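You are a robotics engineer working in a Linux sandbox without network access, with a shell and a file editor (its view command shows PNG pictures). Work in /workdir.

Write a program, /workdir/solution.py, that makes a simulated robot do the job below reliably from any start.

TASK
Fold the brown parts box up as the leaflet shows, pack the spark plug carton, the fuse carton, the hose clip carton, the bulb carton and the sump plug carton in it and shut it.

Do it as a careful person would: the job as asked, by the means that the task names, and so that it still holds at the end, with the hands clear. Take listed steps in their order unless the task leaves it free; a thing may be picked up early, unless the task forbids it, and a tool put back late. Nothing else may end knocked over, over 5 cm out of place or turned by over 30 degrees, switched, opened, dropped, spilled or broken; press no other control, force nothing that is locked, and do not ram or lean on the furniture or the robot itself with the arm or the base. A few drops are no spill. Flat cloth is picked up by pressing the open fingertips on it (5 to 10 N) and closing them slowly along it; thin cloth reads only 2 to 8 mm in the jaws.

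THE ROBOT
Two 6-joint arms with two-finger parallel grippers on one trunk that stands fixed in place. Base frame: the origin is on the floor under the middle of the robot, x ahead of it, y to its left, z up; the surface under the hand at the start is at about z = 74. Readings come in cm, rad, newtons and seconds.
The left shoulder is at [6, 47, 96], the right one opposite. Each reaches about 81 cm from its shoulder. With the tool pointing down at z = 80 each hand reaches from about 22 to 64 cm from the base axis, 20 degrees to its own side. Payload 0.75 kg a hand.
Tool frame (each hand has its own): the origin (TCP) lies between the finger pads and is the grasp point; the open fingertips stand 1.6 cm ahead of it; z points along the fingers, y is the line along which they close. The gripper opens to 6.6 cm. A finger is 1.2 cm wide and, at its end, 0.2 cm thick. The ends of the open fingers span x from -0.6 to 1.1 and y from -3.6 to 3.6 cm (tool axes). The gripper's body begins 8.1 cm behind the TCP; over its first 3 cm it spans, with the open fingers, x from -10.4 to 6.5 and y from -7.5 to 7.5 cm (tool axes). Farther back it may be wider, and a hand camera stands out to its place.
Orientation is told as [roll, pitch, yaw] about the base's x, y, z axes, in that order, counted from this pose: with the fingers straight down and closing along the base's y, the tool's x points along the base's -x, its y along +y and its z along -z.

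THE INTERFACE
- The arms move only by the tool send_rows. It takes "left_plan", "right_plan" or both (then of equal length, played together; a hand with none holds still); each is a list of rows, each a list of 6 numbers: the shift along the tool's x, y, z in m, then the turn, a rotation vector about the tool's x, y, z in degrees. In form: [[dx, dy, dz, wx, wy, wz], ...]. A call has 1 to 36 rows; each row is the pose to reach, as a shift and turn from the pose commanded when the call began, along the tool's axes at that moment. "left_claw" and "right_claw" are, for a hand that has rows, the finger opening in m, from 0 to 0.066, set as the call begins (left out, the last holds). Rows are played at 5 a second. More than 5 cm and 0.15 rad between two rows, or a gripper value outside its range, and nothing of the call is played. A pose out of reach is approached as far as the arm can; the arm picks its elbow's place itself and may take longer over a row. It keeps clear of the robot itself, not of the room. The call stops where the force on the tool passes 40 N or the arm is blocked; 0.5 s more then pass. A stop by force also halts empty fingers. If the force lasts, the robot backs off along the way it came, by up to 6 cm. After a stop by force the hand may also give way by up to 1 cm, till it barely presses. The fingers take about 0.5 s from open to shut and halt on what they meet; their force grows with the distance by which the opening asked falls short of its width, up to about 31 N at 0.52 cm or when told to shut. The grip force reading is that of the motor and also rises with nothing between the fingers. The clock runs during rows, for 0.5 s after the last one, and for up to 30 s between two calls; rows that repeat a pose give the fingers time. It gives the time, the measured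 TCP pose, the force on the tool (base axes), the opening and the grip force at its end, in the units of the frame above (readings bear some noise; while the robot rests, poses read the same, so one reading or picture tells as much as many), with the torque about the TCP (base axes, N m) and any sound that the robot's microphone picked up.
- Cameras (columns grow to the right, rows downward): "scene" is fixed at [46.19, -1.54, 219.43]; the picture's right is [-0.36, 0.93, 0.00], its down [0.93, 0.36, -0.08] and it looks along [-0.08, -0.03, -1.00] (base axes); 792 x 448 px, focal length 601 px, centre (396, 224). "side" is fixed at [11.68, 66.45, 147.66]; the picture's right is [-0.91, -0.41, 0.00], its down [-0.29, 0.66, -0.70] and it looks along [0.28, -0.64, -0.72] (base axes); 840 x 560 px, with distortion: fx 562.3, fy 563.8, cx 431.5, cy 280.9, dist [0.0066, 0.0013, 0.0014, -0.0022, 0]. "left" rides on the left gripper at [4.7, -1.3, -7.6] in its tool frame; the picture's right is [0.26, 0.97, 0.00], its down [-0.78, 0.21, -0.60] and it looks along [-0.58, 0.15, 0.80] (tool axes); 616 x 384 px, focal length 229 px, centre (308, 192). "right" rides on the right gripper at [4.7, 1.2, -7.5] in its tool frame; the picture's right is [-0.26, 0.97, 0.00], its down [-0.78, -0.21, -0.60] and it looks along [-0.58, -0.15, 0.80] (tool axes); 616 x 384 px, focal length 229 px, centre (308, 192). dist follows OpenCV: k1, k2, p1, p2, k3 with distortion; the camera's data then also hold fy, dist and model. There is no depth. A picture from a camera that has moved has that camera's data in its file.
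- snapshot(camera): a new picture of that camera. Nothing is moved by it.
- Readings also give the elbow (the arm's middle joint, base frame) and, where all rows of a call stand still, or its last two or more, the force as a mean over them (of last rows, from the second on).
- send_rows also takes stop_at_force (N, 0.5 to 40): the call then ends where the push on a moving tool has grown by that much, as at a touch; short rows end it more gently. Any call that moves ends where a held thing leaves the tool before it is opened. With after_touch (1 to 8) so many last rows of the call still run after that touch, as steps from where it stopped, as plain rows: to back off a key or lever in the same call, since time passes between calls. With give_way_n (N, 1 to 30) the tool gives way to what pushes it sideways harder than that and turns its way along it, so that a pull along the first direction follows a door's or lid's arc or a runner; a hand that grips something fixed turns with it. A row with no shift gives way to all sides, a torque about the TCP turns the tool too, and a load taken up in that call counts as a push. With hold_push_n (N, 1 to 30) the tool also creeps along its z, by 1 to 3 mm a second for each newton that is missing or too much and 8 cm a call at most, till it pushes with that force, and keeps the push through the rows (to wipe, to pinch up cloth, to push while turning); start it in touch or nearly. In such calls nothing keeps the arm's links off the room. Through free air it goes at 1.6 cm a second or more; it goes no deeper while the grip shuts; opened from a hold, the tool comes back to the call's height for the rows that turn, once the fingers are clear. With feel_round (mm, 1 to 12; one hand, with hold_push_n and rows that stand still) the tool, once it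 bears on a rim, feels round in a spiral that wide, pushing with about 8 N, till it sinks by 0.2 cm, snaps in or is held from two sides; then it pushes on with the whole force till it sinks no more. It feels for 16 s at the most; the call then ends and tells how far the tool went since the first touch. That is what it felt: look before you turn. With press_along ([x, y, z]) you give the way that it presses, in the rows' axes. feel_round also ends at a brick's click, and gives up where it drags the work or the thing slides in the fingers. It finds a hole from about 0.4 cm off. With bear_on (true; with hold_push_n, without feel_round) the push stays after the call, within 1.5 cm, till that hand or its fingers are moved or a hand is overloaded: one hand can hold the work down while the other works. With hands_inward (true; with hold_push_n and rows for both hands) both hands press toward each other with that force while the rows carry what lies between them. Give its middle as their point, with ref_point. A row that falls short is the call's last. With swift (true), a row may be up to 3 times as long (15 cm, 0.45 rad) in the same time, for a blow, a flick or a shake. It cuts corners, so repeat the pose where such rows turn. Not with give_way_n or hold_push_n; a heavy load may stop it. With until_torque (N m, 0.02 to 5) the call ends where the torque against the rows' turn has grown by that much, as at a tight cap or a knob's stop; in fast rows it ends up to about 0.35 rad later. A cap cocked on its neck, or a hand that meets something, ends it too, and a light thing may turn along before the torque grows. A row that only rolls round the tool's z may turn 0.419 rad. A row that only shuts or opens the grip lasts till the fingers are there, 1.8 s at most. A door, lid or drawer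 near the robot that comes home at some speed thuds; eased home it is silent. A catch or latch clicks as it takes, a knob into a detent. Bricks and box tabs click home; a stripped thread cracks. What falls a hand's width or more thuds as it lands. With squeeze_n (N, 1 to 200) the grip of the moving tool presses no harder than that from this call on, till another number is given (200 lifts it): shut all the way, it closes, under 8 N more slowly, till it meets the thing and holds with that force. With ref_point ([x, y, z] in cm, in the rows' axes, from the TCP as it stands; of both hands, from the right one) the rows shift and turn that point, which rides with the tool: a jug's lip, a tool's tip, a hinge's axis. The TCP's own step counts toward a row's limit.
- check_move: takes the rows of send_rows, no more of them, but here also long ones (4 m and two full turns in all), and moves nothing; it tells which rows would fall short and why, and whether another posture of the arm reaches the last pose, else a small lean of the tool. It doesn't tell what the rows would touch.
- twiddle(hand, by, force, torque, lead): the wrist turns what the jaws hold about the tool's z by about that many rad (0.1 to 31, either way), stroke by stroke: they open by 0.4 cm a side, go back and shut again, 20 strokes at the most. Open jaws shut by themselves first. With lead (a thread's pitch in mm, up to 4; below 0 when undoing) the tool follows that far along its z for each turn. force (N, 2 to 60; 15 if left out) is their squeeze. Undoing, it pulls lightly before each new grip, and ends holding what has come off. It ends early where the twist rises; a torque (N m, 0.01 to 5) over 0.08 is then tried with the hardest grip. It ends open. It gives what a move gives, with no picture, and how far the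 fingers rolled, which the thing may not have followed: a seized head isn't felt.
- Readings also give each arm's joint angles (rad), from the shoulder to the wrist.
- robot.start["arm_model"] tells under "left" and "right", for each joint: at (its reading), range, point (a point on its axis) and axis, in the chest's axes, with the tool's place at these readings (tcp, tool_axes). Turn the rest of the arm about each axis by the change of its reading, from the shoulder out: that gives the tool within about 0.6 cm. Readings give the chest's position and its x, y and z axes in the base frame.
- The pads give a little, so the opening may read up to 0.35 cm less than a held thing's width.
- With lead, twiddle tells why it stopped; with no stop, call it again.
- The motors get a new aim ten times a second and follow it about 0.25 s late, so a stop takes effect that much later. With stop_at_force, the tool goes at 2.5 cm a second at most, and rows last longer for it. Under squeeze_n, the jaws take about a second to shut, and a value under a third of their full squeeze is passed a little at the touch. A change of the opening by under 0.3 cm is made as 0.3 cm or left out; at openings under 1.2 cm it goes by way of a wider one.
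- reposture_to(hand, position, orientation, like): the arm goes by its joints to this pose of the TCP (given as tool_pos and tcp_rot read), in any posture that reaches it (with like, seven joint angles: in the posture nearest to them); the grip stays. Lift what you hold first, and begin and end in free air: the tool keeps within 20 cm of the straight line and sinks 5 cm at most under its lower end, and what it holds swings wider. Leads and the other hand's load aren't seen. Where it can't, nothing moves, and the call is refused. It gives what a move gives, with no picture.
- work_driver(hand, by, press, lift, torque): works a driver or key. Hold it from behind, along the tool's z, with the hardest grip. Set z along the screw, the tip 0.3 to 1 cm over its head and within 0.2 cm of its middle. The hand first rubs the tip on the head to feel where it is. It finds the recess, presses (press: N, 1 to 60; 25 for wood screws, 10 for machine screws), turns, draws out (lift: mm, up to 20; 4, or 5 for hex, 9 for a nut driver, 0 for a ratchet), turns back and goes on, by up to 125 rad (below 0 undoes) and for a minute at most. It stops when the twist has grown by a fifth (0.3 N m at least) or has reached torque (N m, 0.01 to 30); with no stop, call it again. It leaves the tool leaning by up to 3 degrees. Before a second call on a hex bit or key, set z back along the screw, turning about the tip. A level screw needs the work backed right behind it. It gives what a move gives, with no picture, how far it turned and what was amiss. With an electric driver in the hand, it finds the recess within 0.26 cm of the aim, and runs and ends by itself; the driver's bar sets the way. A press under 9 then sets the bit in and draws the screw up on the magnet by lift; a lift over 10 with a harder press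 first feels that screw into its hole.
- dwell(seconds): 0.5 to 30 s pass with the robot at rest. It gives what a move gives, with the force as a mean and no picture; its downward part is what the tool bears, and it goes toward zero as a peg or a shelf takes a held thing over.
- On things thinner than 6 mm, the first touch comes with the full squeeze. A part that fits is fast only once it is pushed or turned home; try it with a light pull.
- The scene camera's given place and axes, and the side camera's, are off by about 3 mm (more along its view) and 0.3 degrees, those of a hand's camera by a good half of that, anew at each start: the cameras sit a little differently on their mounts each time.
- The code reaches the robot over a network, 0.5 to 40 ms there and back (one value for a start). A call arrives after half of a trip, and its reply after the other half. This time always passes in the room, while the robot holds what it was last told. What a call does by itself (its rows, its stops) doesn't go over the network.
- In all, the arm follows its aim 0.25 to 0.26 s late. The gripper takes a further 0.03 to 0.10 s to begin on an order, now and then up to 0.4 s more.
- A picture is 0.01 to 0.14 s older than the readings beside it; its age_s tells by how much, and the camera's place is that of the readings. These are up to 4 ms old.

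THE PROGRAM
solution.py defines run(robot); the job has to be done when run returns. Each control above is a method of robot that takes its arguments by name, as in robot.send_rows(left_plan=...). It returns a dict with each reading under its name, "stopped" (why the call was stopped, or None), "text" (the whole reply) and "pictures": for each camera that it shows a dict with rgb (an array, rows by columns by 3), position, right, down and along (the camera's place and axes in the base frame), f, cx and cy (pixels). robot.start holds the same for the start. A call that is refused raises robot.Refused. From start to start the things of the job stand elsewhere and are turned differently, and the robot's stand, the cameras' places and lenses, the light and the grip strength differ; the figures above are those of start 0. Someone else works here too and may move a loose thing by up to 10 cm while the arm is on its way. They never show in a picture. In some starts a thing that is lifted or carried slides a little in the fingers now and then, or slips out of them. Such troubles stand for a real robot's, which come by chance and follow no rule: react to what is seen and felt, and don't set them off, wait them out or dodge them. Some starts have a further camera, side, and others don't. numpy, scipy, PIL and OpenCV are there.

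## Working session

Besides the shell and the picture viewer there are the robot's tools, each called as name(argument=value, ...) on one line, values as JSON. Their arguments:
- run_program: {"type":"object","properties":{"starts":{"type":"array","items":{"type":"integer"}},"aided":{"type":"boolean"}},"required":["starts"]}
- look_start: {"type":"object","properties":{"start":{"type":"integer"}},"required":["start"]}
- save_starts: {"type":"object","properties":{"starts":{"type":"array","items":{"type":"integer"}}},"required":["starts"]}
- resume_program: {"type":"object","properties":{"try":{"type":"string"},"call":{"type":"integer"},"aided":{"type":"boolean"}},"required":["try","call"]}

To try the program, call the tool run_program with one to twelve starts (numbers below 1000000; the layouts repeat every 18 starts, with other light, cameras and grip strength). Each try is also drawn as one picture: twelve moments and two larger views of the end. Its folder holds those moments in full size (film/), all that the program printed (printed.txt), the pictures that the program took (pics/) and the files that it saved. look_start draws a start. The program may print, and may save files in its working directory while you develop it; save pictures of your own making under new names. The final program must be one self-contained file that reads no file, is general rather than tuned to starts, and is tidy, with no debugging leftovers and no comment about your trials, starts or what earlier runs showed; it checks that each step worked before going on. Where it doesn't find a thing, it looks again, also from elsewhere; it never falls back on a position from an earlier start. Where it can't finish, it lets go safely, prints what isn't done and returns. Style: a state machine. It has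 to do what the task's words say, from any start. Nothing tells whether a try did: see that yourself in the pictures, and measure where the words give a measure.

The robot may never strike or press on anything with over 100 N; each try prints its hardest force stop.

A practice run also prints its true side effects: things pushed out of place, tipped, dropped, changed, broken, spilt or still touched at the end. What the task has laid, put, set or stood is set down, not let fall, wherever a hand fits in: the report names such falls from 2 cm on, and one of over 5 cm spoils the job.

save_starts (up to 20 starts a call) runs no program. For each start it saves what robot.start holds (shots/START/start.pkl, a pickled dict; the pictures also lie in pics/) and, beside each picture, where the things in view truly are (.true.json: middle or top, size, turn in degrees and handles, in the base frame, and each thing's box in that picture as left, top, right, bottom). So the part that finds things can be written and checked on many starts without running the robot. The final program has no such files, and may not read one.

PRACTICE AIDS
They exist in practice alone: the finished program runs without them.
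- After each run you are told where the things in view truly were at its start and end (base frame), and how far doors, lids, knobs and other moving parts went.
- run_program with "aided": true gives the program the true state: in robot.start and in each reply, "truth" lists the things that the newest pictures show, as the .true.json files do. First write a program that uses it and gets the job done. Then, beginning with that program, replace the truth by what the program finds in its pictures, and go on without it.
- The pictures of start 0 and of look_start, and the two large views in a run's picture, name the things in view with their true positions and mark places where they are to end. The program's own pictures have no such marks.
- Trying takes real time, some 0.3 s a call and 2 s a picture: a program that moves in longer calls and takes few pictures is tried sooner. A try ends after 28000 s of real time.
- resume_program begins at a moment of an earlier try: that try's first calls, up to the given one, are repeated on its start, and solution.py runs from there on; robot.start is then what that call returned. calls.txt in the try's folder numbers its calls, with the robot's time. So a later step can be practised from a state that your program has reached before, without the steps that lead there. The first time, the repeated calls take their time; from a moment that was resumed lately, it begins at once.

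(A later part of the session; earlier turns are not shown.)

```bash
cd /workdir; cat src/a_geometry.py src/c_motion.py src/g_job.py
```

```text
"""Fold the parts box, pack the five cartons and shut the lid.

Lengths are in cm, forces in N, hinge and tool angles in degrees, joint angles in rad.
"""
import copy
import math
import re
from collections import Counter, namedtuple
from enum import Enum
from functools import partial
from itertools import product

import cv2
import numpy as np
from scipy.optimize import least_squares
from scipy.spatial import cKDTree
from scipy.spatial.transform import Rotation

TABLE = 74.0
HANDS = ('left', 'right')
X, Y, Z = np.eye(3)


class Trouble(Exception):
    """A step did not work out; it may be tried again."""


# ---------------------------------------------------------------- geometry

Pose = namedtuple('Pose', 'p R')


def vec(*values):
    return np.array(values, float)


def unit(v):
    return v / (np.linalg.norm(v, axis=-1, keepdims=True) + 1e-12)


def dot(a, b):
    return (a * b).sum(-1)


def cos(degrees):
    return math.cos(math.radians(degrees))


def sin(degrees):
    return math.sin(math.radians(degrees))


def wrap(rad):
    return (rad + math.pi) % (2 * math.pi) - math.pi


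def rot(rotvec):
    """Rotation matrix of a rotation vector in rad."""
    return cv2.Rodrigues(np.asarray(rotvec, float))[0]


def rotvec(R):
    return Rotation.from_matrix(R).as_rotvec()


def turn_between(a, b):
    return math.acos(np.clip((np.trace(a.T @ b) - 1) / 2, -1, 1))


def frame(z, x):
    """Right-handed axes with the given z, and x as near to the given one as can be."""
    z = unit(z)
    x = unit(x - z * (z @ x))
    return np.column_stack([x, np.cross(z, x), z])


def lean(degrees, toward):
    """Direction of fingers that point down while the gripper's body leans toward a side."""
    return -Z * cos(degrees) - unit(toward) * sin(degrees)


def grid(*spans, step):
    """Points that fill a block, given its (low, high) span along each axis."""
    axes = [np.linspace(low, high, int((high - low) / step) + 2) for low, high in spans]
    return np.stack(np.meshgrid(*axes), -1).reshape(-1, len(spans))


# ---------------------------------------------------------------- the arms

OPEN = 6.6
FINGERTIP = vec(0.25, 0, 1.6)
FINGERTIP_CORNERS = np.array([(0.85, -OPEN / 2, 1.6), (0.85, OPEN / 2, 1.6)])
TOOL_DOWN = np.diag([-1.0, 1.0, -1.0])
LINKS = np.array([(0, 0, 0), (5.955, 0, 30), (0, 0, 30), (0, 0, 0), (0, 0, 0), (0, 0, 19.97)])
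JOINT_RANGE = np.array([(-3.05, 3.05), (-1.81, 1.22), (0.04, 3.1), (-3.05, 3.05), (-1.83, 2.19), (-3.05, 3.05)])
STIFFNESS = vec(43, 265, 227, 30, 80, 20)  # N m / rad
SAG = vec(0, 0.00185, 0.0015, 0.01, 0.0035, 0)  # rad per N m of the arm's own weight
FRICTION = vec(0.0045, 0.002, 0.007, 0.003, 0.0025, 0.003)  # rad by which a joint trails its aim
FRICTION_GAIN = vec(0, 0.001, 0, 0, 0, 0)

Plan = namedtuple('Plan', 'arm rows claw push learn')


def gripper_points(gap):
    """Points on the gripper in its tool frame: rail, both cameras, wrist and fingers."""
    blocks = (((-1.5, 2), (-7.5, 7.5), (-10, -7.2)), ((2, 6.8), (-2.6, 2.6), (-10, -7.2)),
              ((-11.2, -6.5), (-2.2, 2.2), (-13.3, -9)), ((-3, 3), (-3, 3), (-22, -10)))
    fingers = [(0.25 + across * min(0.6 + 0.32 * up, 2.7),
                side * (gap / 2 + 0.07 * up + outer * min(0.2 + 0.43 * up, 2.4)), 1.6 - up)
               for up in np.arange(0, 8.9, 0.55) for across in (-1, 0, 1) for side in (-1, 1) for outer in (0, 1)]
    return np.vstack([grid(*block, step=1.5) for block in blocks] + [fingers])


class Arm:
    """One arm: its kinematics, its calibration, and aims that make up for its soft joints."""

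    def __init__(self, name, reply):
        self.name, self.side = name, 1 if name == 'left' else -1
        self.shoulder = vec(6, 47 * self.side, 96)
        self.joint_axes = np.array([-self.side * Z, Y, Y, -self.side * Z, Y, -self.side * Z])
        self.offset = np.zeros(6)  # true joint angles less the readings
        self.mount = np.zeros(6)  # shift and turn of the camera on the tool
        self.read(reply)
        self.restart()

    def read(self, reply):
        turn = Rotation.from_euler('xyz', reply[self.name + '_tcp_rot']).as_matrix()
        self.reading = Pose(vec(*reply[self.name + '_tool_pos']), turn @ TOOL_DOWN)
        self.q = np.delete(reply[self.name + '_joint angles'], 2)
        implied = self.inverse(self.reading)
        if implied is not None and abs(implied - self.q).max() < 0.004:
            self.q = (self.q + implied) / 2
        self.force = vec(*reply[self.name + '_ft_force'])
        self.gap = reply[self.name + '_finger_gap']

    def restart(self):
        """Take the place where the arm stands as its aim, as the robot does after a stop."""
        self.wanted, self.goal = self.q, self.pose
        self.sent = self.q + self.lag(self.q, 0)
        self.bias, self.heading, self.push = np.zeros(6), np.zeros(6), np.zeros(3)
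        self.learned = np.zeros(6)  # the part of the bias that has not been played yet

    def chain(self, q):
        """The tool's pose, and each joint's axis and a point on it."""
        p, R, axes, pivots = self.shoulder, np.eye(3), [], []
        for angle, axis, link in zip(q, self.joint_axes, LINKS):
            axes.append(R @ axis)
            pivots.append(p)
            R = R @ rot(axis * angle)
            p = p + R @ link
        return Pose(p, R), np.array(axes), np.array(pivots)

    def forward(self, q):
        return self.chain(q)[0]

    @property
    def pose(self):
        return self.forward(self.q + self.offset)

    def wrist(self, pose):
        return pose.p - pose.R @ LINKS[5] - self.shoulder

    def inverse(self, pose):
        wrist, upper, lower = self.wrist(pose), np.linalg.norm(LINKS[1]), LINKS[2, 2]
        bend = (wrist @ wrist - upper ** 2 - lower ** 2) / (2 * upper * lower)
        if abs(bend) > 1:
            return None
        bend, crook = math.acos(bend), math.atan2(LINKS[1, 0], LINKS[1, 2])
        swing = math.atan2(wrist[1], wrist[0])
        tip = (math.atan2(math.hypot(*wrist[:2]), wrist[2]) - crook
               - math.atan2(lower * math.sin(bend), upper + lower * math.cos(bend)))
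        M = (rot(Z * swing) @ rot(Y * (tip + bend + crook))).T @ pose.R
        return vec(swing, tip, bend + crook, math.atan2(M[1, 2], M[0, 2]), math.acos(np.clip(M[2, 2], -1, 1)),
                   math.atan2(M[2, 1], -M[2, 0])) * self.joint_axes.sum(1)

    def reaches(self, pose, margin=0.0):
        q = self.inverse(pose)
        low, high = JOINT_RANGE.T + self.offset
        return q is not None and ((q > low + margin) & (q < high - margin)).all()

    def solve(self, pose):
        """Joint readings at which the tool truly has a pose."""
        if not self.reaches(pose):
            raise Trouble(f'the {self.name} arm cannot reach {np.round(pose.p).tolist()}')
        return self.inverse(pose) - self.offset

    def raised(self, pose, height):
        """A pose lifted by a height, and drawn toward the shoulder if it would be too far."""
        wrist = self.wrist(pose) + Z * height
        excess = max(0, math.hypot(*wrist[:2]) - math.sqrt(58 ** 2 - wrist[2] ** 2))
        return Pose(pose.p + Z * height - unit(wrist * [1, 1, 0]) * excess, pose.R)

    def lag(self, q, heading):
        """How far the joints stay behind their aims, by weight and by friction."""
        (p, R), axes, pivots = self.chain(q)
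        load = np.zeros(6)
        for mass, centre, joints in ((1.2, pivots[2], 2), (0.9, pivots[3], 3), (0.9, p - R @ [1, 0, 12], 6)):
            load[:joints] += mass * 0.098 * np.cross(axes[:joints], centre - pivots[:joints])[:, 2]
        return SAG * load + heading * (FRICTION + FRICTION_GAIN * abs(load))

    def aim(self, q, push):
        """Joint aims that bring the arm to q and let its fingertips push with a force there."""
        self.heading = np.clip(self.heading + (q - self.wanted) / 0.002, -1, 1)
        self.wanted = q
        (p, R), axes, pivots = self.chain(q)
        torque = np.cross(axes, p + R @ FINGERTIP - pivots) @ push / 100
        aims = q + self.lag(q, self.heading) + self.bias + torque / STIFFNESS
        return aims.clip(JOINT_RANGE[:, 0] + 0.012, JOINT_RANGE[:, 1] - 0.012)

    def line(self, poses, step=1.0, turn=0.1, rest=0, claw=None, push=None, learn=False):
        """Plan straight moves through poses, so many cm and rad a row, then some rows of rest."""
        rows, a = [], self.goal
        for b in poses:
            count = math.ceil(max(1, np.linalg.norm(b.p - a.p) / step, turn_between(a.R, b.R) / turn))
            whole = rotvec(a.R.T @ b.R)
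            for share in np.arange(1, count + 1) / count:
                rows.append(self.solve(Pose(a.p + (b.p - a.p) * share, a.R @ rot(whole * share))))
            a = b
        self.goal = a
        return Plan(self, rows + rows[-1:] * rest, claw, push, learn)

    def swing(self, pose, rest=0, claw=None):
        """Plan a move through free air in which all joints turn evenly."""
        followed = self.q + self.lag(self.q, self.heading)
        if not self.push.any() and np.linalg.norm(self.forward(followed).p - self.forward(self.sent).p) > 1.1:
            self.sent = followed  # the robot has cut an aim short
        way = self.solve(pose) - self.wanted
        poses = [self.forward(self.wanted + way * k / 8) for k in range(9)]
        count = math.ceil(8 * max(max(np.linalg.norm(a.p - b.p) / 3.5, turn_between(a.R, b.R) / 0.125, 0.1)
                                  for a, b in zip(poses, poses[1:])))
        self.goal, self.bias = pose, np.zeros(6)
        rows = [self.wanted + way * min(1, k / count) for k in range(1, count + rest + 1)]
        return Plan(self, rows, claw, np.zeros(3), False)

    def camera(self, on_tool, q):
        """The camera's true pose, from its told pose in the tool frame and the joint readings."""
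        p, R = self.forward(q + self.offset)
        return Pose(p + R @ (on_tool.p + self.mount[:3]), R @ rot(self.mount[3:]) @ on_tool.R)


class Rig:
    """Plays the arms' plans on the robot and takes its pictures."""

    def __init__(self, robot):
        self.robot = robot
        self.arms = [Arm(name, robot.start) for name in HANDS]
        self.gains = {camera: white_balance(data) for camera, data in robot.start['pictures'].items()}
        self.scene_pose = None
        self.carrying = None  # the arm that holds a carton, and the pose in which it took it

    def take(self, reply):
        for arm in self.arms:
            arm.read(reply)
        return reply

    def dwell(self, seconds):
        self.take(self.robot.dwell(seconds=seconds))

    def reposture(self, arm, position):
        """Go to a place with the fingers down; afterwards the arm's aim is known exactly."""
        q = arm.inverse(Pose(position, TOOL_DOWN))
        self.take(self.robot.reposture_to(hand=arm.name, position=position.tolist(), orientation=[0, 0, 0],
                                          like=np.insert(q, 2, 0).tolist()))
        arm.restart()
        arm.sent = q

    def play(self, *plans, **options):
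        count = max(len(plan.rows) for plan in plans)
        before = {plan.arm: plan.arm.q for plan in plans}
        aims = []
        for arm, rows, _, push, _ in plans:
            change = 0 if push is None else push - arm.push
            pushes = [arm.push + change * min(1, (k + 1) / min(count, 3)) for k in range(count)]
            aims.append([arm.sent] + [arm.aim(rows[min(k, len(rows) - 1)], pushes[k]) for k in range(count)])
            arm.push = arm.push + change
        rows = self.subdivide(list(before), np.array(aims).swapaxes(0, 1))
        options.update({plan.arm.name + '_claw': plan.claw / 100 for plan in plans if plan.claw is not None})
        while rows:
            rows = rows[self.send(list(before), rows[:36], options):]
        for arm, *_, learn in plans:
            trailing = (abs(arm.q - before[arm]) > 0.004) & (abs(arm.heading) > 0.9)
            arm.learned = 0.8 * (arm.wanted - arm.q) * trailing * learn
            arm.bias += arm.learned

    @staticmethod
    def subdivide(arms, aims):
        """Rows of joint aims, with rows put in where a step is longer than the robot takes."""
        rows = []
        for a, b in zip(aims, aims[1:]):
            for count in range(1, 40):
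                between = [a + (b - a) * k / count for k in range(count + 1)]
                poses = [[arm.forward(row[k]) for row in between] for k, arm in enumerate(arms)]
                if all(np.linalg.norm(m.p - n.p) < 4.5 and turn_between(m.R, n.R) < 0.14
                       for each in poses for m, n in zip(each, each[1:])):
                    break
            rows += between[1:]
        return rows

    def send(self, arms, rows, options):
        """Send rows of joint aims as one call; tell how many of them are done with."""
        plans = {}
        for k, arm in enumerate(arms):
            p, R = arm.forward(arm.sent)
            plans[arm.name + '_plan'] = [vec(*R.T @ (pose.p - p) / 100, *np.degrees(rotvec(R.T @ pose.R))).tolist()
                                         for pose in (arm.forward(row[k]) for row in rows)]
        reply = self.take(self.robot.send_rows(**plans, **options))
        for k, arm in enumerate(arms):
            arm.sent = rows[-1][k]
        if not reply['stopped']:
            return len(rows)
        lost_hold = 'left the tool' in reply['text']
        if self.carrying or not lost_hold:
            for arm in self.arms:
                arm.restart()
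            raise Trouble(reply['stopped'])
        aims = np.array([arm.sent for arm in self.arms])
        for arm in self.arms:
            arm.sent = arm.q + arm.lag(arm.q, 0)
        done = int(re.search(r'in row (\d+)', reply['text'])[1])
        aims[[self.arms.index(arm) for arm in arms]] = rows[min(done, len(rows)) - 1]
        self.send(self.arms, self.subdivide(self.arms, np.array([[arm.sent for arm in self.arms], aims]))[:36], {})
        return done

    def settle(self, arm, tolerance):
        """Shift the aims until the arm's readings meet its goal."""
        for _ in range(3):
            if np.linalg.norm(arm.pose.p - arm.goal.p) < tolerance:
                return
            if arm.force[2] > 14 and arm.pose.p[2] > arm.goal.p[2] + 0.4:
                raise Trouble(f'the {arm.name} hand has come down on something')
            short = arm.wanted - arm.q
            behind = short * arm.heading > 0
            beyond = ~behind & (abs(short) > 0.0012)
            arm.bias += short * (behind + 0.7 * beyond) - arm.learned
            arm.heading = np.where(beyond, np.sign(short), arm.heading)
            self.play(Plan(arm, [arm.wanted] * 2, None, None, False))

    def picture(self, camera, **known):
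        return Picture(self.robot.snapshot(camera=camera)['pictures'][camera], self.gains[camera], **known)

    def hand_picture(self, arm):
        picture = self.picture(arm.name)
        (p, R), (eye, axes) = arm.reading, picture.pose
        picture.on_tool = Pose(R.T @ (eye - p), R.T @ axes)
        picture.pose = arm.camera(picture.on_tool, arm.q)
        picture.slack = (0.5, 1.2) if np.linalg.norm(arm.push) > 3 else (0.15, 0.4)
        return picture

    def scene_picture(self):
        return self.picture('scene', pose=self.scene_pose, slack=(0.03, 0.03))

    def calibrate(self, sightings):
        """Fit joint offsets and camera mounts to each arm's sightings of the blank.

        Gives the shift and the turn about the origin's vertical by which the blank was misplaced.
        """
        def errors(values):
            shift, turn = vec(*values[24:26], 0), rot(Z * values[26])
            parts = [values / np.concatenate([np.repeat([0.03, 0.2, 0.004], [6, 3, 3])] * 2 + [[0.7, 0.7, 0.007]])]
            for arm, own, (views, tips) in zip(self.arms, values[:24].reshape(2, 12), sightings):
                arm.offset, arm.mount = own[:6], own[6:]
                for q, picture in views:
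                    p, R = arm.camera(picture.on_tool, q)
                    parts += [(p - turn @ picture.pose.p - shift) / 0.08, rotvec(R @ (turn @ picture.pose.R).T) / 0.004]
                lens = copy.copy(picture)
                lens.pose = Pose(picture.on_tool.p + own[6:9], rot(own[9:]) @ picture.on_tool.R)
                parts.append((lens.project(FINGERTIP_CORNERS) - tips).ravel() / 0.8)
            return np.concatenate(parts)

        values = least_squares(errors, np.zeros(27), loss='soft_l1', f_scale=2, x_scale='jac').x
        if np.median(abs(errors(values))) > 1.5:
            raise Trouble('the hand cameras disagree about the blank')
        for arm in self.arms:
            arm.goal = arm.forward(arm.wanted + arm.offset)
        return vec(*values[24:26], 0), values[26]


# ---------------------------------------------------------------- the job

class State(Enum):
    SURVEY = 'find the blank and calibrate the arms'
    SIDES = 'fold the sides up'
    FRONT_EARS = 'turn the front ears in'
    FRONT_WALL = 'roll the front wall over the ears'
    BACK_EARS = 'turn the back ears in'
    BACK_WALL = 'raise the back wall'
    WINGS = "fold the lid's wings in and crease its flap"
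    PACK = 'pack the cartons'
    SHUT = 'shut the lid'
    DONE = 'take the hands away'


# The hinges that a step works on, with the range in which a failure may leave each.
UNSURE = {State.SIDES: {'side': (0, 111), 'front ear': (-51, 54)},
          State.FRONT_EARS: {'front ear': (-51, 120)},
          State.FRONT_WALL: {'front': (0, 93)},
          State.BACK_EARS: {'back ear': (-45, 120)},
          State.BACK_WALL: {'back': (0, 75), 'flap': (0, 60)},
          State.WINGS: {'back': (15, 75), 'wing': (0, 120), 'flap': (0, 120)},
          State.SHUT: {'back': (0, 93), 'lid': (0, 93)}}


class Job(Folding):
    """The state machine: each state does its step, checks it and names the next state."""

    TRIES = 4

    def run(self, state=State.SURVEY):
        failures = Counter()
        troubled = False
        while state is not State.DONE:
            try:
                if troubled and state is not State.SURVEY:
                    self.take_stock(state)
                state, troubled = getattr(self, state.name.lower())(), False
            except (Trouble, self.robot.Refused) as trouble:
                print(f'Could not {state.value}: {trouble}')
                troubled = True
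                attempt = state, len(self.packed), self.carrying is None
                failures[attempt] += 1
                self.come_clear()
                if failures[attempt] >= self.TRIES:
                    steps = list(State)
                    print('Not done:', '; '.join(step.value for step in steps[steps.index(state):-1]))
                    return
        print('The box is folded, packed and shut.')

    def come_clear(self):
        """Ease off, let go of whatever is held, and take both hands away."""
        for arm in self.arms:
            try:
                if self.carrying and self.carrying[0] is arm:
                    self.put_back()
                self.play(arm.line([arm.goal], push=NO_PUSH, rest=2))
                if arm.gap > 0.05:
                    self.play(arm.line([arm.goal], claw=min(arm.gap + 2.5, OPEN), rest=2))
                if arm.goal.p[2] < TABLE + 20:
                    self.draw_back(arm, 6)
                    self.rise(arm, 6)
            except (Trouble, self.robot.Refused) as trouble:
                print(f'Could not free the {arm.name} hand: {trouble}')
        for arm in self.arms:
            try:
                self.stow(arm)
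            except (Trouble, self.robot.Refused) as trouble:
                print(f'Could not stow the {arm.name} hand: {trouble}')

    def take_stock(self, state):
        """Find everything anew after a failure, with the folds that the failed step may have changed."""
        self.look()
        self.find_cartons()
        self.stand_by(self.front)
        self.look({hinge: span for hinge in HINGES for name, span in UNSURE.get(state, {}).items()
                   if hinge in (name, sided(name, 1), sided(name, -1))})

    def overbend(self, hinge, crease, top, low, aim):
        """Crease a hinge until it rests at no less than an angle, farther over each time."""
        for _ in range(3):
            if self.box.angle[hinge] >= low:
                return
            crease(top)
            top = min(top + max(0, aim - self.box.angle[hinge]) / 0.6, top + 15, 168)
        if self.box.angle[hinge] < low - 6:
            raise Trouble(f'the {hinge} springs back to {self.box.angle[hinge]:.0f} degrees')

    def survey(self):
        for arm in self.arms:
            self.reposture(arm, vec(20, 66 * arm.side, 104))
        self.scene_pose = None
        self.find_blank()
        self.calibrate_on_blank()
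        self.find_cartons()
        return State.SIDES

    def sides(self):
        self.bring_box_to(FOLDING_PLACE)
        self.hold_down(self.rear, 2.5)
        for side in (1, -1):
            self.stand_by(self.front)
            if self.box.angle[sided('side', side)] < 50:
                self.raise_side(side)
            self.overbend(sided('side', side), partial(self.crease_side, side), 150, 84, 92)
        self.let_go(self.rear)
        return State.FRONT_EARS

    def front_ears(self):
        self.bring_box_to(FOLDING_PLACE)
        self.hold_down(self.rear, 15)
        for side in (-1, 1):
            self.overbend(sided('front ear', side), partial(self.turn_front_ear, side), 151, 79, 88)
        self.swing(self.front, self.tool((0, -19, 11), lean(12, -Y)), claw=4.6)
        self.let_go(self.rear)
        return State.FRONT_WALL

    def front_wall(self):
        self.bring_box_to(FOLDING_PLACE)
        self.hold_down(self.rear, 2.5)
        if self.box.angle['inner'] < 40:
            self.raise_front()
        self.roll_front()
        self.clamp_front()
        self.latch_front()
        sprung = dict(self.box.angle)
        self.box.angle.update(zip(FRONT_CHAIN, (90, 90, 90)))
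        if self.look({'front': (35, 95)})['front'] < 80:
            self.box.angle = sprung
            raise Trouble('the tabs do not hold')
        return State.BACK_EARS

    def back_ears(self):
        self.bring_box_to(FOLDING_PLACE, 1.6)
        self.reach(self.front, self.on_wall_top(-6, 7), 4, 0, 0.4)
        self.press_wall_top(22)
        for side in (1, -1):
            self.overbend(sided('back ear', side), partial(self.sweep_back_ear, side), 156, 86, 95)
        self.stand_by(self.rear)
        self.let_go(self.front, 5)
        return State.BACK_WALL

    def back_wall(self):
        self.look()
        self.bring_box_to(PACKING_PLACE)
        if self.box.angle['back'] < 25:
            self.hold_down(self.front, 15.5, 38)
            edge = self.start_panel(self.rear, Edge(vec(0, 26.49, 0), Y, 4.51, X, X, 6.4, 7, 9), ['flap'], 48, 0.8)
            self.let_go(self.front)
            self.hold_down(self.front, 0, 22)
            self.raise_back(edge.root[2])
            self.let_go(self.front)
        if self.look({'back': (0, 75), 'lid': (-15, 30)}, self.rear)['back'] < 25:
            raise Trouble('the back wall stays down')
        return State.WINGS

    def wings(self):
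        self.bring_box_to(PACKING_PLACE, 1.6)
        self.hold_down(self.front, 0.5, 28)
        for side in (-1, 1):
            wing = sided('wing', side)
            self.overbend(wing, partial(self.turn_wing, side), 112, 52, 62)
            self.overbend(wing, partial(self.iron_wing, side), 152, 87, 95)
            self.stand_by(self.rear)
        self.overbend('flap', self.crease_flap, 122, 64, 72)
        self.let_go(self.front, 12)
        return State.PACK

    def pack(self):
        for carton in self.cartons:
            if carton not in self.packed:
                self.pack_carton(carton)
        return State.SHUT

    def shut(self):
        self.stow_all(but=self.front)
        self.sweep_lid()
        self.tuck_flap()
        self.press_lid()
        self.stand_by(self.front)
        lid = self.look({'lid': (60, 96)}, self.front)['lid']
        self.stow(*self.arms)
        if lid < 78 or self.cartons_show():
            raise Trouble('the lid does not stay shut')
        return State.DONE


def run(robot):
    Job(robot).run()
```

```bash
cd /workdir; cat src/d_workplace.py; sed -n 1,140p src/b_vision.py | head -0; diff dev/src_079/f_folding.py src/f_folding.py | head -150; diff dev/src_079/g_job.py src/g_job.py
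```

```text
# ---------------------------------------------------------------- moving about the bench

NO_PUSH = np.zeros(3)
PLATFORM_EDGE, PLATFORM_TOP = 18.0, 83.3  # the robot's own deck overhangs the bench
# Where the box is worked on, with y toward the front arm's side, and where hands come low around it.
Place = namedtuple('Place', 'x y room')
FOLDING_PLACE = Place(40.3, 3.6, (((-19, 19), (-24, 26)), ((-3.5, 10), (-34, 0)), ((-4.5, 4.5), (0, 38))))
PACKING_PLACE = Place(35.5, 2.5, (((-4.5, 4.5), (0, 43)),))
ROOM_FOR_BLANK = (((-17.5, 17.5), (-15.5, 27)), ((-12, 12), (-21, 33.5)))
# Offset from the blank's middle, lean away from the arm, lean across, and roll, for the left hand.
CALIBRATION_VIEWS = (((-3, 10, 15), 0.3, 0, 0), ((2, 8, 10), 0.5, 0.4, 70), ((-6, 6, 10), 0, -0.4, -70),
                     ((-3, 2, 10), 0.6, -0.3, -20), ((-2, 6, 9), 0.7, -0.6, 60), ((-4, 14, 11), 0, 0.3, 30))


class Workplace(Rig):
    """Knows where things are, and moves the hands in the box frame.

    The front arm is the one on the front wall's side, the rear arm the one on the lid's.
    """

    def __init__(self, robot):
        super().__init__(robot)
        self.box = self.bench = self.leaflet = None
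        self.cartons = [Carton(name) for name in CARTONS]
        self.packed = []

    @property
    def front(self):
        return self.arms[self.box.mirror < 0]

    @property
    def rear(self):
        return self.arms[self.box.mirror > 0]

    def other(self, arm):
        return self.arms[arm is self.arms[0]]

    def tool(self, point, fingers, x=X, finger=None, gap=OPEN, depth=1.6):
        """The pose that brings to a point the middle between the fingers, or the finger on one side."""
        axes = self.box.axes
        R = frame(axes @ fingers, axes @ x)
        y = 0 if finger is None else gap / 2 * np.sign(R[:, 1] @ axes @ finger)
        return Pose(self.box.world(point) - R @ [FINGERTIP[0], y, depth], R)

    def plan(self, arm, poses, push=None, **how):
        return arm.line(poses, push=None if push is None else self.box.axes @ push, **how)

    def go(self, arm, poses, push=None, **how):
        self.play(self.plan(arm, poses, push, **how))

    def swing(self, arm, pose, **how):
        self.play(arm.swing(pose, **how))

    def rise(self, arm, height, **how):
        self.go(arm, [arm.raised(arm.goal, height)], step=2.5, **how)

    def draw_back(self, arm, distance, **how):
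        self.go(arm, [Pose(arm.goal.p - arm.goal.R[:, 2] * distance, arm.goal.R)], step=2.5, **how)

    def relax(self, arm):
        self.go(arm, [arm.goal], NO_PUSH, rest=2)

    def reach(self, arm, pose, above, claw, tolerance=0.15):
        """Come down on a pose from above and settle there."""
        self.swing(arm, arm.raised(pose, above), claw=claw)
        self.go(arm, [pose], step=2, rest=1, learn=True)
        self.settle(arm, tolerance)

    def pinch(self, arm, what):
        self.go(arm, [arm.goal], claw=0, rest=4)
        if not 0.08 < arm.gap < 0.6:
            raise Trouble(f'the fingers missed the {what}')

    def stand_by(self, arm, x=X):
        """Wait above the arm's own end of the blank."""
        y, height = (-18, 11) if arm is self.front else (27, 11 + 22 * sin(self.box.angle['back']))
        self.swing(arm, self.tool((0, y, height), lean(22, y * Y), x))

    def hold_down(self, arm, y, tilt=30):
        """Press on the middle line of the box with closed fingers, so that it stays put."""
        def fingertips(z):
            return self.tool((0, y, z), lean(tilt, -Y if arm is self.front else Y))

        self.stand_by(self.other(arm))
        self.swing(arm, fingertips(9.5), claw=0, rest=1)
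        self.check_box_unmoved()
        self.go(arm, [fingertips(1.5)], step=2, rest=1, learn=True)
        self.settle(arm, 0.3)
        self.go(arm, [fingertips(0.4)], step=0.3, rest=1)
        self.go(arm, [arm.goal], -22 * Z, rest=2)

    def let_go(self, arm, height=9):
        self.relax(arm)
        self.rise(arm, height)

    def stow(self, *arms):
        """Take hands out over the bench's ends, where they hide nothing."""
        for arm in arms:
            if arm.goal.p[2] < TABLE + 22:
                self.rise(arm, TABLE + 22 - arm.goal.p[2])
        self.play(*(arm.swing(Pose(vec(20, 66 * arm.side, 104), TOOL_DOWN), claw=OPEN) for arm in arms))

    def obstacles(self, but=None, box=None):
        others = [each.points() for each in self.cartons if each is not but]
        return cKDTree(np.vstack([(box or self.box).surface()] + others))

    def crowding(self, arm, pose, gap, obstacles):
        """By how much the gripper comes too near to anything, at a pose and on the way down to it."""
        poses = [arm.raised(pose, height) for height in (3, 7)] + [pose]
        if not all(arm.reaches(each, 0.06) for each in poses):
            return math.inf
        shape = np.tile(gripper_points(gap), (len(poses), 1))
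        points = np.vstack([each.p + gripper_points(gap) @ each.R.T for each in poses])
        (x, _, z), up = points.T, FINGERTIP[2] - shape[:, 2]
        on_leaflet = self.leaflet[map_index(points + X * (1.5 - 0.8 * (z - TABLE))[:, None])]
        distance = np.min([obstacles.query(points, distance_upper_bound=2)[0],
                           np.hypot((x - PLATFORM_EDGE).clip(0), (z - PLATFORM_TOP).clip(0)) - 0.3,
                           np.linalg.norm((points - arm.shoulder)[:, :2], axis=1) - 11,
                           np.where(up > 2, z - TABLE - 0.6, 2), np.where(on_leaflet, -1, 2)], 0)
        return np.max(0.35 + 0.07 * up.clip(0, 10) - distance)

    def pressing(self, arm, tracks, obstacles):
        """Poses in which the closed fingertips press along the first of some tracks that they can.

        The obstacles are given for the beginning, the middle and the end of the way.
        """
        for points, tilt, swing in product(tracks, (22, 32, 10, 42, 50), (0, 30, -30, 60, -60, 90, -90)):
            R = frame(lean(tilt, rot(Z * math.radians(swing)) @ (arm.shoulder - points[0]) * [1, 1, 0]), -X)
            poses = [Pose(point - R @ FINGERTIP, R) for point in points]
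            if all(self.crowding(arm, Pose(p + 0.3 * Z, R), 0, near) < 0.1 and arm.inverse(Pose(p, R))[4] > 0.35
                   for (p, _), near in zip((poses[0], poses[len(poses) // 2], poses[-1]), obstacles)):
                return poses
        raise Trouble(f'the {arm.name} hand cannot press at {np.round(tracks[0][0]).tolist()}')

    # ---- seeing

    def overviews(self):
        """Pictures of the bench: from the fixed cameras, then from the hands, which must be stowed."""
        yield self.scene_picture()
        if 'side' in self.gains:
            yield self.picture('side')
        for arm in self.arms:
            for x, y in ((32, 40), (50, 36), (38, 14)):
                pose = Pose(vec(x, y * arm.side, TABLE), frame(lean(20, arm.side * Y), -X))
                self.swing(arm, arm.raised(pose, 24), claw=OPEN, rest=2)
                yield self.hand_picture(arm)
            self.stow(arm)

    def find_blank(self):
        self.bench, self.leaflet = bench_maps(self.scene_picture())
        for picture in self.overviews():
            box = Box(vec(FOLDING_PLACE.x, 0, TABLE), math.pi)
            if box.search(picture, np.radians(np.arange(0, 360, 3))):
                self.box = Box(box.centre, box.yaw)
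                if self.box.fit([picture], shift=(2, 4)) > 0.5:
                    return
        raise Trouble('the blank is not to be seen')

    def sight_blank(self, arm):
        """Locate the hand's camera against the blank from several poses, and its fingertips."""
        views, pictures = [], []
        for offset, away, across, roll in CALIBRATION_VIEWS:
            point = self.box.centre + vec(*offset) * [1, arm.side, 1]
            out = unit((point - arm.shoulder) * [1, 1, 0])
            axes = frame(-Z + out * away + np.cross(Z, out) * across * arm.side,
                         rot(Z * math.radians(roll * arm.side)) @ -out)
            self.swing(arm, arm.raised(Pose(point, axes), 0), claw=OPEN, rest=2)
            picture = self.hand_picture(arm)
            pictures.append(picture)
            expected = picture.project(arm.pose.p + FINGERTIP_CORNERS @ arm.pose.R.T)
            picture.slack = (2, 8)
            if self.box.fit([picture], shift=(1e-3, 1e-3), reaches=(40, 30, 20, 12, 8, 5, 4, 3, 3)) > 0.45:
                views.append((arm.q, picture))
        self.stow(arm)
        if len(views) < 4:
            raise Trouble(f'the {arm.name} camera does not find the blank')
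        return views, fingertip_pixels(pictures, expected)

    def calibrate_on_blank(self):
        shift, turn = self.calibrate([self.sight_blank(arm) for arm in self.arms])
        self.box.centre, self.box.yaw = rot(Z * turn) @ self.box.centre + shift, self.box.yaw + turn
        scene = self.scene_picture()
        scene.slack = (0.35, 0.3)
        if self.box.fit([scene], shift=(1e-3, 1e-3), reaches=(8, 6, 4, 3, 3)) < 0.5:
            raise Trouble('the blank has been moved')
        self.scene_pose = scene.pose

    def find_cartons(self):
        """Locate every carton that is not packed yet; the hands must be stowed."""
        missing = [carton for carton in self.cartons if carton not in self.packed]
        for picture in self.overviews():
            missing = [carton for carton in missing if not carton.search(picture, self.bench)]
            if not missing:
                return self.stow_all()
        raise Trouble(f'the {missing[0].name} carton is not to be seen')

    def stow_all(self, but=None):
        out = [arm for arm in self.arms if arm is not but and abs(arm.goal.p[1]) < 62]
        if out:
            self.stow(*out)

    def look(self, ranges=None, viewer=None):
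        """Update the box's pose, and the angles of the hinges named with the range each may be in.

        If an angle stays in doubt, the viewer, a free hand, looks again from higher up.
        """
        ranges, pictures = ranges or {}, []
        for again in (False, True):
            if again:
                self.rise(viewer, 7, claw=OPEN, rest=1)
            pictures += [self.hand_picture(arm) for arm in self.arms if abs(arm.goal.p[1]) < 45]
            pictures.append(self.scene_picture())
            if self.box.fit(pictures, ignore=ranges) < 0.3:
                self.find_box_again(pictures, ranges)
            lead = min([self.box.scan(pictures, hinge, *span) for hinge, span in ranges.items()], default=99)
            self.box.fit(pictures, loose=ranges, reaches=(5, 4, 3))
            if lead > 5 or viewer is None:
                break
        return self.box.angle

    def check_box_unmoved(self):
        centre, yaw = self.box.centre, self.box.yaw
        self.look()
        if np.linalg.norm(self.box.centre - centre) + 15 * abs(wrap(self.box.yaw - yaw)) > 2.5:
            raise Trouble('the box has been moved')

    def find_box_again(self, pictures, ranges):
        for picture in pictures[::-1]:
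            box = copy.deepcopy(self.box)
            if (box.search(picture, box.yaw + np.radians(np.arange(-45, 46, 3)))
                    and box.fit(pictures, ignore=ranges, shift=(2, 5)) > 0.3):
                self.box = box
                return
        raise Trouble('the box is not to be seen')

    # ---- shifting the box

    def placed(self, place, share=1.0):
        """A copy of the box that has come a share of the way to a place, square to the robot."""
        box = copy.deepcopy(self.box)
        box.centre = box.centre + share * (vec(place.x, place.y * box.mirror, TABLE) - box.centre)
        box.yaw += share * wrap(math.pi * (box.mirror > 0) - box.yaw)
        return box

    def is_at(self, place, slack, y):
        """Whether the box is square, and its middle line at some y near enough to where it should be."""
        goal = self.placed(place)
        off = goal.world(y * Y) - self.box.world(y * Y)
        return (abs(vec(*off[:2], math.degrees(goal.yaw - self.box.yaw))) < slack * vec(1.0, 1.1, 3.0)).all()

    def drag_box(self, place):
        """Press a fingertip of each hand on the card and slide it to a place."""
        boxes = [self.placed(place, share) for share in np.linspace(0, 1, 13)]
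        obstacles = [self.obstacles(box=box) for box in boxes[::6]]
        front = (-3, 0, 3) if self.box.angle['front'] > 5 else (-15, -10, -3)
        front, rear = ((-3,), (5,)) if self.box.angle['back'] > 5 else (front, (24, 17, 10))
        paths = {arm: self.pressing(arm, [[box.world((0, y, 0.4)) for box in boxes] for y in choices], obstacles)
                 for arm, choices in ((self.front, front), (self.rear, rear))}
        for arm, path in paths.items():
            self.swing(arm, arm.raised(path[0], 10), claw=0)
        self.look()
        if np.linalg.norm(self.box.centre - boxes[0].centre) > 1.5:
            return
        self.play(*(arm.line([arm.raised(path[0], 1)], step=2, rest=1, learn=True) for arm, path in paths.items()))
        self.play(*(arm.line(path[:1], step=0.3, rest=2, push=-8 * Z) for arm, path in paths.items()))
        ways = {arm: (path[-1].p - path[0].p) / max(0.7, np.linalg.norm(path[-1].p - path[0].p))
                for arm, path in paths.items()}
        self.play(*(arm.line(path[1:] + [Pose(path[-1].p + 0.3 * ways[arm], path[-1].R)], step=2, rest=1,
                             push=5 * ways[arm] - 11 * Z) for arm, path in paths.items()))
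        self.box = boxes[-1]
        self.play(*(arm.line([arm.goal], rest=2, push=NO_PUSH) for arm in paths))
        self.play(*(arm.line([arm.raised(arm.goal, 11)], step=2.5) for arm in paths))
        self.look()

    def room_needed(self, place):
        """Map of where the blank slides on its way to a place, and where the hands come low there."""
        needed = np.zeros(MAP_POINTS.shape[:2], bool)
        for share in np.linspace(0, 1, 9):
            local = self.placed(place, share).local(MAP_POINTS)
            for (x0, x1), (y0, y1) in ROOM_FOR_BLANK + place.room * int(share):
                needed |= (local[..., 0] > x0) & (local[..., 0] < x1) & (local[..., 1] > y0) & (local[..., 1] < y1)
        return needed


7c7,8
< FRONT_CHAIN = ('front', 'top', 'inner')
---
> FRONT_CHAIN, BACK_CHAIN = ('front', 'top', 'inner'), ('back', 'lid', 'flap')
> LID_SLOPE = 57  # about where the lid rests once the back wall has been raised
295c296
<     # ---- wings, flap and lid
---
>     # ---- back wall, wings and flap
297,299c298,307
<     def crease_lid_panel(self, hinge, edge, top, aside, last_tilt):
<         """Slide the outer fingertip under a pried wing or flap and carry it over to an angle."""
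<         arm, length = self.rear, edge.length
---
>     @staticmethod
>     def on_lid(back, lid, along=13.8):
>         """A point on the lid's middle line, given the angles of back wall and lid."""
>         return vec(0, 7.42, CARD / 2) + 5.27 * bearing(back) + along * bearing(back + lid)
> 
>     def flap_grip(self, folds, back=0.0, slant=0):
>         """The grip on the flap, given the angles of back wall, lid and flap; it may slant toward the robot."""
>         out = bearing(sum(folds))
>         fingers = -out * cos(slant) - X * sin(slant)
>         return self.tool(self.on_lid(*folds[:2]) + 2.6 * out - back * fingers, fingers, depth=1.2)
301,316c309,310
<         def outside(angle):
<             radius, tipped = length - 1.1, np.interp(angle, (60, 110), (0, aside))
<             return self.edge_tip(edge._replace(root=edge.root + edge.flank * tipped / 11),
<                                  radius * cos(angle) + 0.15 * sin(angle), radius * sin(angle) + 0.15 * (1 - cos(angle)),
<                                  np.interp(angle, (90, 160), (edge.tilt, last_tilt)), tipped)
< 
<         self.go(arm, [self.edge_tip(edge, length + 0.9, 1.2)], claw=edge.gap, step=1.5, learn=True)
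<         self.go(arm, [self.edge_tip(edge, length + 0.5, 0.25)], step=0.5, rest=1)
<         self.go(arm, [self.edge_tip(edge, length - 0.3, 0.2), *map(outside, (24, 40, 60))], -3 * edge.out, step=0.5)
<         for start, end in ((60, top - 45), (top - 45, top)):
<             self.go(arm, [outside(angle) for angle in np.linspace(start, end, 4)[1:]],
<                     4 * (Z * cos(end) - edge.out * sin(end)), step=0.65, rest=int(end == top))
<         self.dwell(self.SET_TIME)
<         self.go(arm, [outside(angle) for angle in np.arange(top - 15, 0.6 * top - 25, -15)], NO_PUSH, step=0.9)
<         self.rise(arm, 6)
<         self.look({hinge: (0, 125)}, arm)
---
>     def flap_grips(self, start, end, slant=0):
>         return [self.flap_grip(folds, slant=slant) for folds in np.linspace(start, end, 11)[1:]]
318,322c312,314
<     def behind_lid(self, back, lid=0.0, along=10.5, off=0.0):
<         """The pose with the closed fingertips on the lid's outer face, at these two folds."""
<         point = (vec(0, 7.42, CARD / 2) + 5.27 * bearing(back) + along * bearing(back + lid)
<                  + (0.15 + off) * bearing(back + lid - 90))
<         return self.tool(point, lean(np.interp(back + lid, (10, 40, 120, 180), (35, 45, 45, 25)), Y))
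---
>     def raise_back(self, ground):
>         """Get a finger under the pried flap, take hold of it and carry the back wall up by it."""
>         arm = self.rear
324,331c316,317
<     def lift_lid(self):
<         """Lift the lid by its flap, so that it stays far enough up for a finger to get under."""
<         arm, flap, first = self.rear, self.box.angle['flap'], self.box.angle['back']
< 
<         def grip(back, out=0.0):
<             direction = bearing(flap + 8 + first if back == first else max(flap, 100) + 0.6 * back)
<             point = vec(0, 7.42, CARD / 2) + 19.07 * bearing(back) + (2.4 + out) * direction
<             return self.tool(point, -direction, depth=1.2)
---
>         def under(point):
>             return self.tool(point, lean(45, Y), X, Y, 4.6)
333,334c319,325
<         self.reach(arm, grip(first, 1), 5, 4, 0.3)
<         self.go(arm, [grip(first)])
---
>         self.swing(arm, under((0, 33, 4)), claw=4.6)
>         self.go(arm, [under((0, 31.9, ground + FINGER_UNDER))], rest=1, learn=True)
>         self.go(arm, [under((0, 29.7, ground + FINGER_UNDER - 0.1)), under((0, 29, 2)), under((0, 28.6, 4))],
>                 -1.5 * Y, step=0.5)
>         taken, upright, rest = (24, 3, 18), (90, 10, -22), (45, 8, 8)
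>         self.go(arm, [self.flap_grip(taken, 1)], claw=1.6, step=0.7, rest=1)
>         self.go(arm, [self.flap_grip(taken)], NO_PUSH, step=0.4, rest=1)
336,339c327,331
<         self.go(arm, [grip(back) for back in (9, 18, 27, 37) if back > first], Z, step=1.2, rest=1)
<         self.dwell(4)
<         self.go(arm, [grip(24), grip(11)], NO_PUSH, step=1.5)
<         self.go(arm, [grip(11), grip(11, 5)], claw=4, step=1.5)
---
>         self.go(arm, self.flap_grips(taken, upright), Z, step=1.5, rest=1)
>         self.dwell(self.SET_TIME)
>         self.go(arm, self.flap_grips(upright, rest), NO_PUSH, step=2)
>         self.go(arm, [self.flap_grip(rest, 0.5), self.flap_grip(rest, 7)], claw=OPEN, step=1.5, rest=1)
>         self.box.angle.update(zip(BACK_CHAIN, rest))
341,348c333,389
<     def raise_back(self):
<         """Get the closed fingers under the lifted lid and stand the back wall up."""
<         arm, behind = self.rear, self.behind_lid
<         self.swing(arm, behind(22, 0, 22), claw=0)
<         self.go(arm, [behind(4, 0, 16.5)], step=2.5, learn=True)
<         self.go(arm, [behind(1, 0, 15.5)], rest=1)
<         self.go(arm, [behind(1.3, 0, 13.4), behind(10, 0, 11.5), *map(behind, (20, 35, 50, 65, 80, 90)),
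<                       behind(90, 14)], -Y, step=1.2, rest=1)
---
>     def at_wing(self, side, angle, outward, inward, slant):
>         """The pose with the fingers coming down along a wing's hinge, in the wing's plane at an angle.
> 
>         Their tips lie so far outward of the hinge, and so far off the lid toward its inner side.
>         """
>         up, inside = bearing(LID_SLOPE), bearing(LID_SLOPE + 90)
>         out = side * X * cos(angle) + inside * sin(angle)
>         root = self.on_lid(self.box.angle['back'], self.box.angle['lid'], 10) + side * 9.69 * X
>         return self.tool(root + side * outward * X + inward * inside, -up * cos(slant) - out * sin(slant), side * out)
> 
>     def come_in(self, arm, pose, claw):
>         """Come to a pose along the fingers, and settle just before it."""
>         self.swing(arm, Pose(pose.p - 8 * pose.R[:, 2], pose.R), claw=claw)
>         self.go(arm, [Pose(pose.p - 3.5 * pose.R[:, 2], pose.R)], step=2, rest=1, learn=True)
>         self.settle(arm, 0.25)
>         self.go(arm, [pose], rest=1)
> 
>     def turn_wing(self, side, top):
>         """Grip a wing and swing it in about its hinge."""
>         arm, wing = self.rear, sided('wing', side)
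>         first = self.box.angle[wing]
> 
>         def grip(angle):  # a flat wing is taken askew, which keeps the wrist bent
>             return self.at_wing(side, max(angle, 36), 3 * cos(angle), 3 * sin(angle), 20)
> 
>         self.come_in(arm, grip(first), OPEN)
>         self.pinch(arm, wing)
>         self.go(arm, [grip(angle) for angle in np.linspace(first, top, 12)[1:]], turn=0.11, rest=1)
>         self.dwell(4)
>         self.go(arm, [grip(angle) for angle in np.linspace(top, 0.6 * top, 6)[1:]], turn=0.11)
>         self.go(arm, [arm.goal], claw=4, rest=1)
>         self.draw_back(arm, 8, rest=1)
>         self.look({wing: (0, 120)}, arm)
> 
>     def iron_wing(self, side, top):
>         """Slide the fingers in over a turned wing, one of them behind the lid, and so bend it over to an angle."""
>         arm, narrow = self.rear, 4.5 * sin(top) + CARD
> 
>         def astride(outward, gap, clear):
>             return self.at_wing(side, 0, outward, gap / 2 - CARD / 2 - clear, 0)
> 
>         self.come_in(arm, astride(5.2, 4.2, 1.1), 4.2)
>         self.go(arm, [astride(0.4, 4.2, 1.1)], -side * X, step=0.7, rest=1)
>         self.go(arm, [astride(-0.1, narrow, 0.2), astride(-3.4, narrow, 0)], -3 * side * X, claw=narrow,
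>                 step=0.4, rest=1)
>         self.dwell(self.SET_TIME)
>         self.go(arm, [astride(3.5, 4.2, 0.8)], NO_PUSH, claw=4.2)
>         self.draw_back(arm, 8, rest=1)
>         self.look({sided('wing', side): (0, 125)}, arm)
> 
>     def crease_flap(self, top):
>         """Grip the flap and bend it over to an angle; the lid is let down a little, so that the hand can follow."""
9d8
<     LID_PANELS = "fold the lid's wings and flap"
10a10
>     WINGS = "fold the lid's wings in and crease its flap"
21,22c21,22
<           State.LID_PANELS: {'wing': (0, 120), 'flap': (0, 120)},
<           State.BACK_WALL: {'back': (0, 90)},
---
>           State.BACK_WALL: {'back': (0, 75), 'flap': (0, 60)},
>           State.WINGS: {'back': (15, 75), 'wing': (0, 120), 'flap': (0, 120)},
141,155d140
<         return State.LID_PANELS
< 
<     def lid_panels(self):
<         self.look()
<         self.bring_box_to(LID_PLACE, y=19.8)
<         self.hold_down(self.front, 15.5, 38)
<         wings = [(sided('wing', side), Edge(vec(side * 9.69, 19.8, 0), side * X, 4.51, Y, -Y, 6.4, 7, 10),
<                   28, 10, 150, 87, 95) for side in (1, -1)]
<         flap = ('flap', Edge(vec(0, 26.49, 0), Y, 4.51, X, X, 6.4, 7, 9), 0, 30, 124, 68, 76)
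<         for hinge, edge, aside, last_tilt, top, low, aim in wings + [flap]:
<             self.stand_by(self.rear, edge.x)
<             edge = self.start_panel(self.rear, edge, [hinge], 42, 0.35)
<             crease = partial(self.crease_lid_panel, hinge, edge, aside=aside, last_tilt=last_tilt)
<             self.overbend(hinge, crease, top, low, aim)
<         self.let_go(self.front)
159c144,145
<         self.bring_box_to(PACKING_PLACE, 1.2)
---
>         self.look()
>         self.bring_box_to(PACKING_PLACE)
160a147,149
>             self.hold_down(self.front, 15.5, 38)
>             edge = self.start_panel(self.rear, Edge(vec(0, 26.49, 0), Y, 4.51, X, X, 6.4, 7, 9), ['flap'], 48, 0.8)
>             self.let_go(self.front)
162,167c151,166
<             self.lift_lid()
<             self.raise_back()
<             self.let_go(self.front, 12)
<             self.box.angle['back'] = 45
<             if self.look({'back': (0, 90)}, self.front)['back'] < 25:
<                 raise Trouble('the back wall stays down')
---
>             self.raise_back(edge.root[2])
>             self.let_go(self.front)
>         if self.look({'back': (0, 75), 'lid': (-15, 30)}, self.rear)['back'] < 25:
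>             raise Trouble('the back wall stays down')
>         return State.WINGS
> 
>     def wings(self):
>         self.bring_box_to(PACKING_PLACE, 1.6)
>         self.hold_down(self.front, 0.5, 28)
>         for side in (-1, 1):
>             wing = sided('wing', side)
>             self.overbend(wing, partial(self.turn_wing, side), 112, 52, 62)
>             self.overbend(wing, partial(self.iron_wing, side), 152, 87, 95)
>             self.stand_by(self.rear)
>         self.overbend('flap', self.crease_flap, 122, 64, 72)
>         self.let_go(self.front, 12)
```

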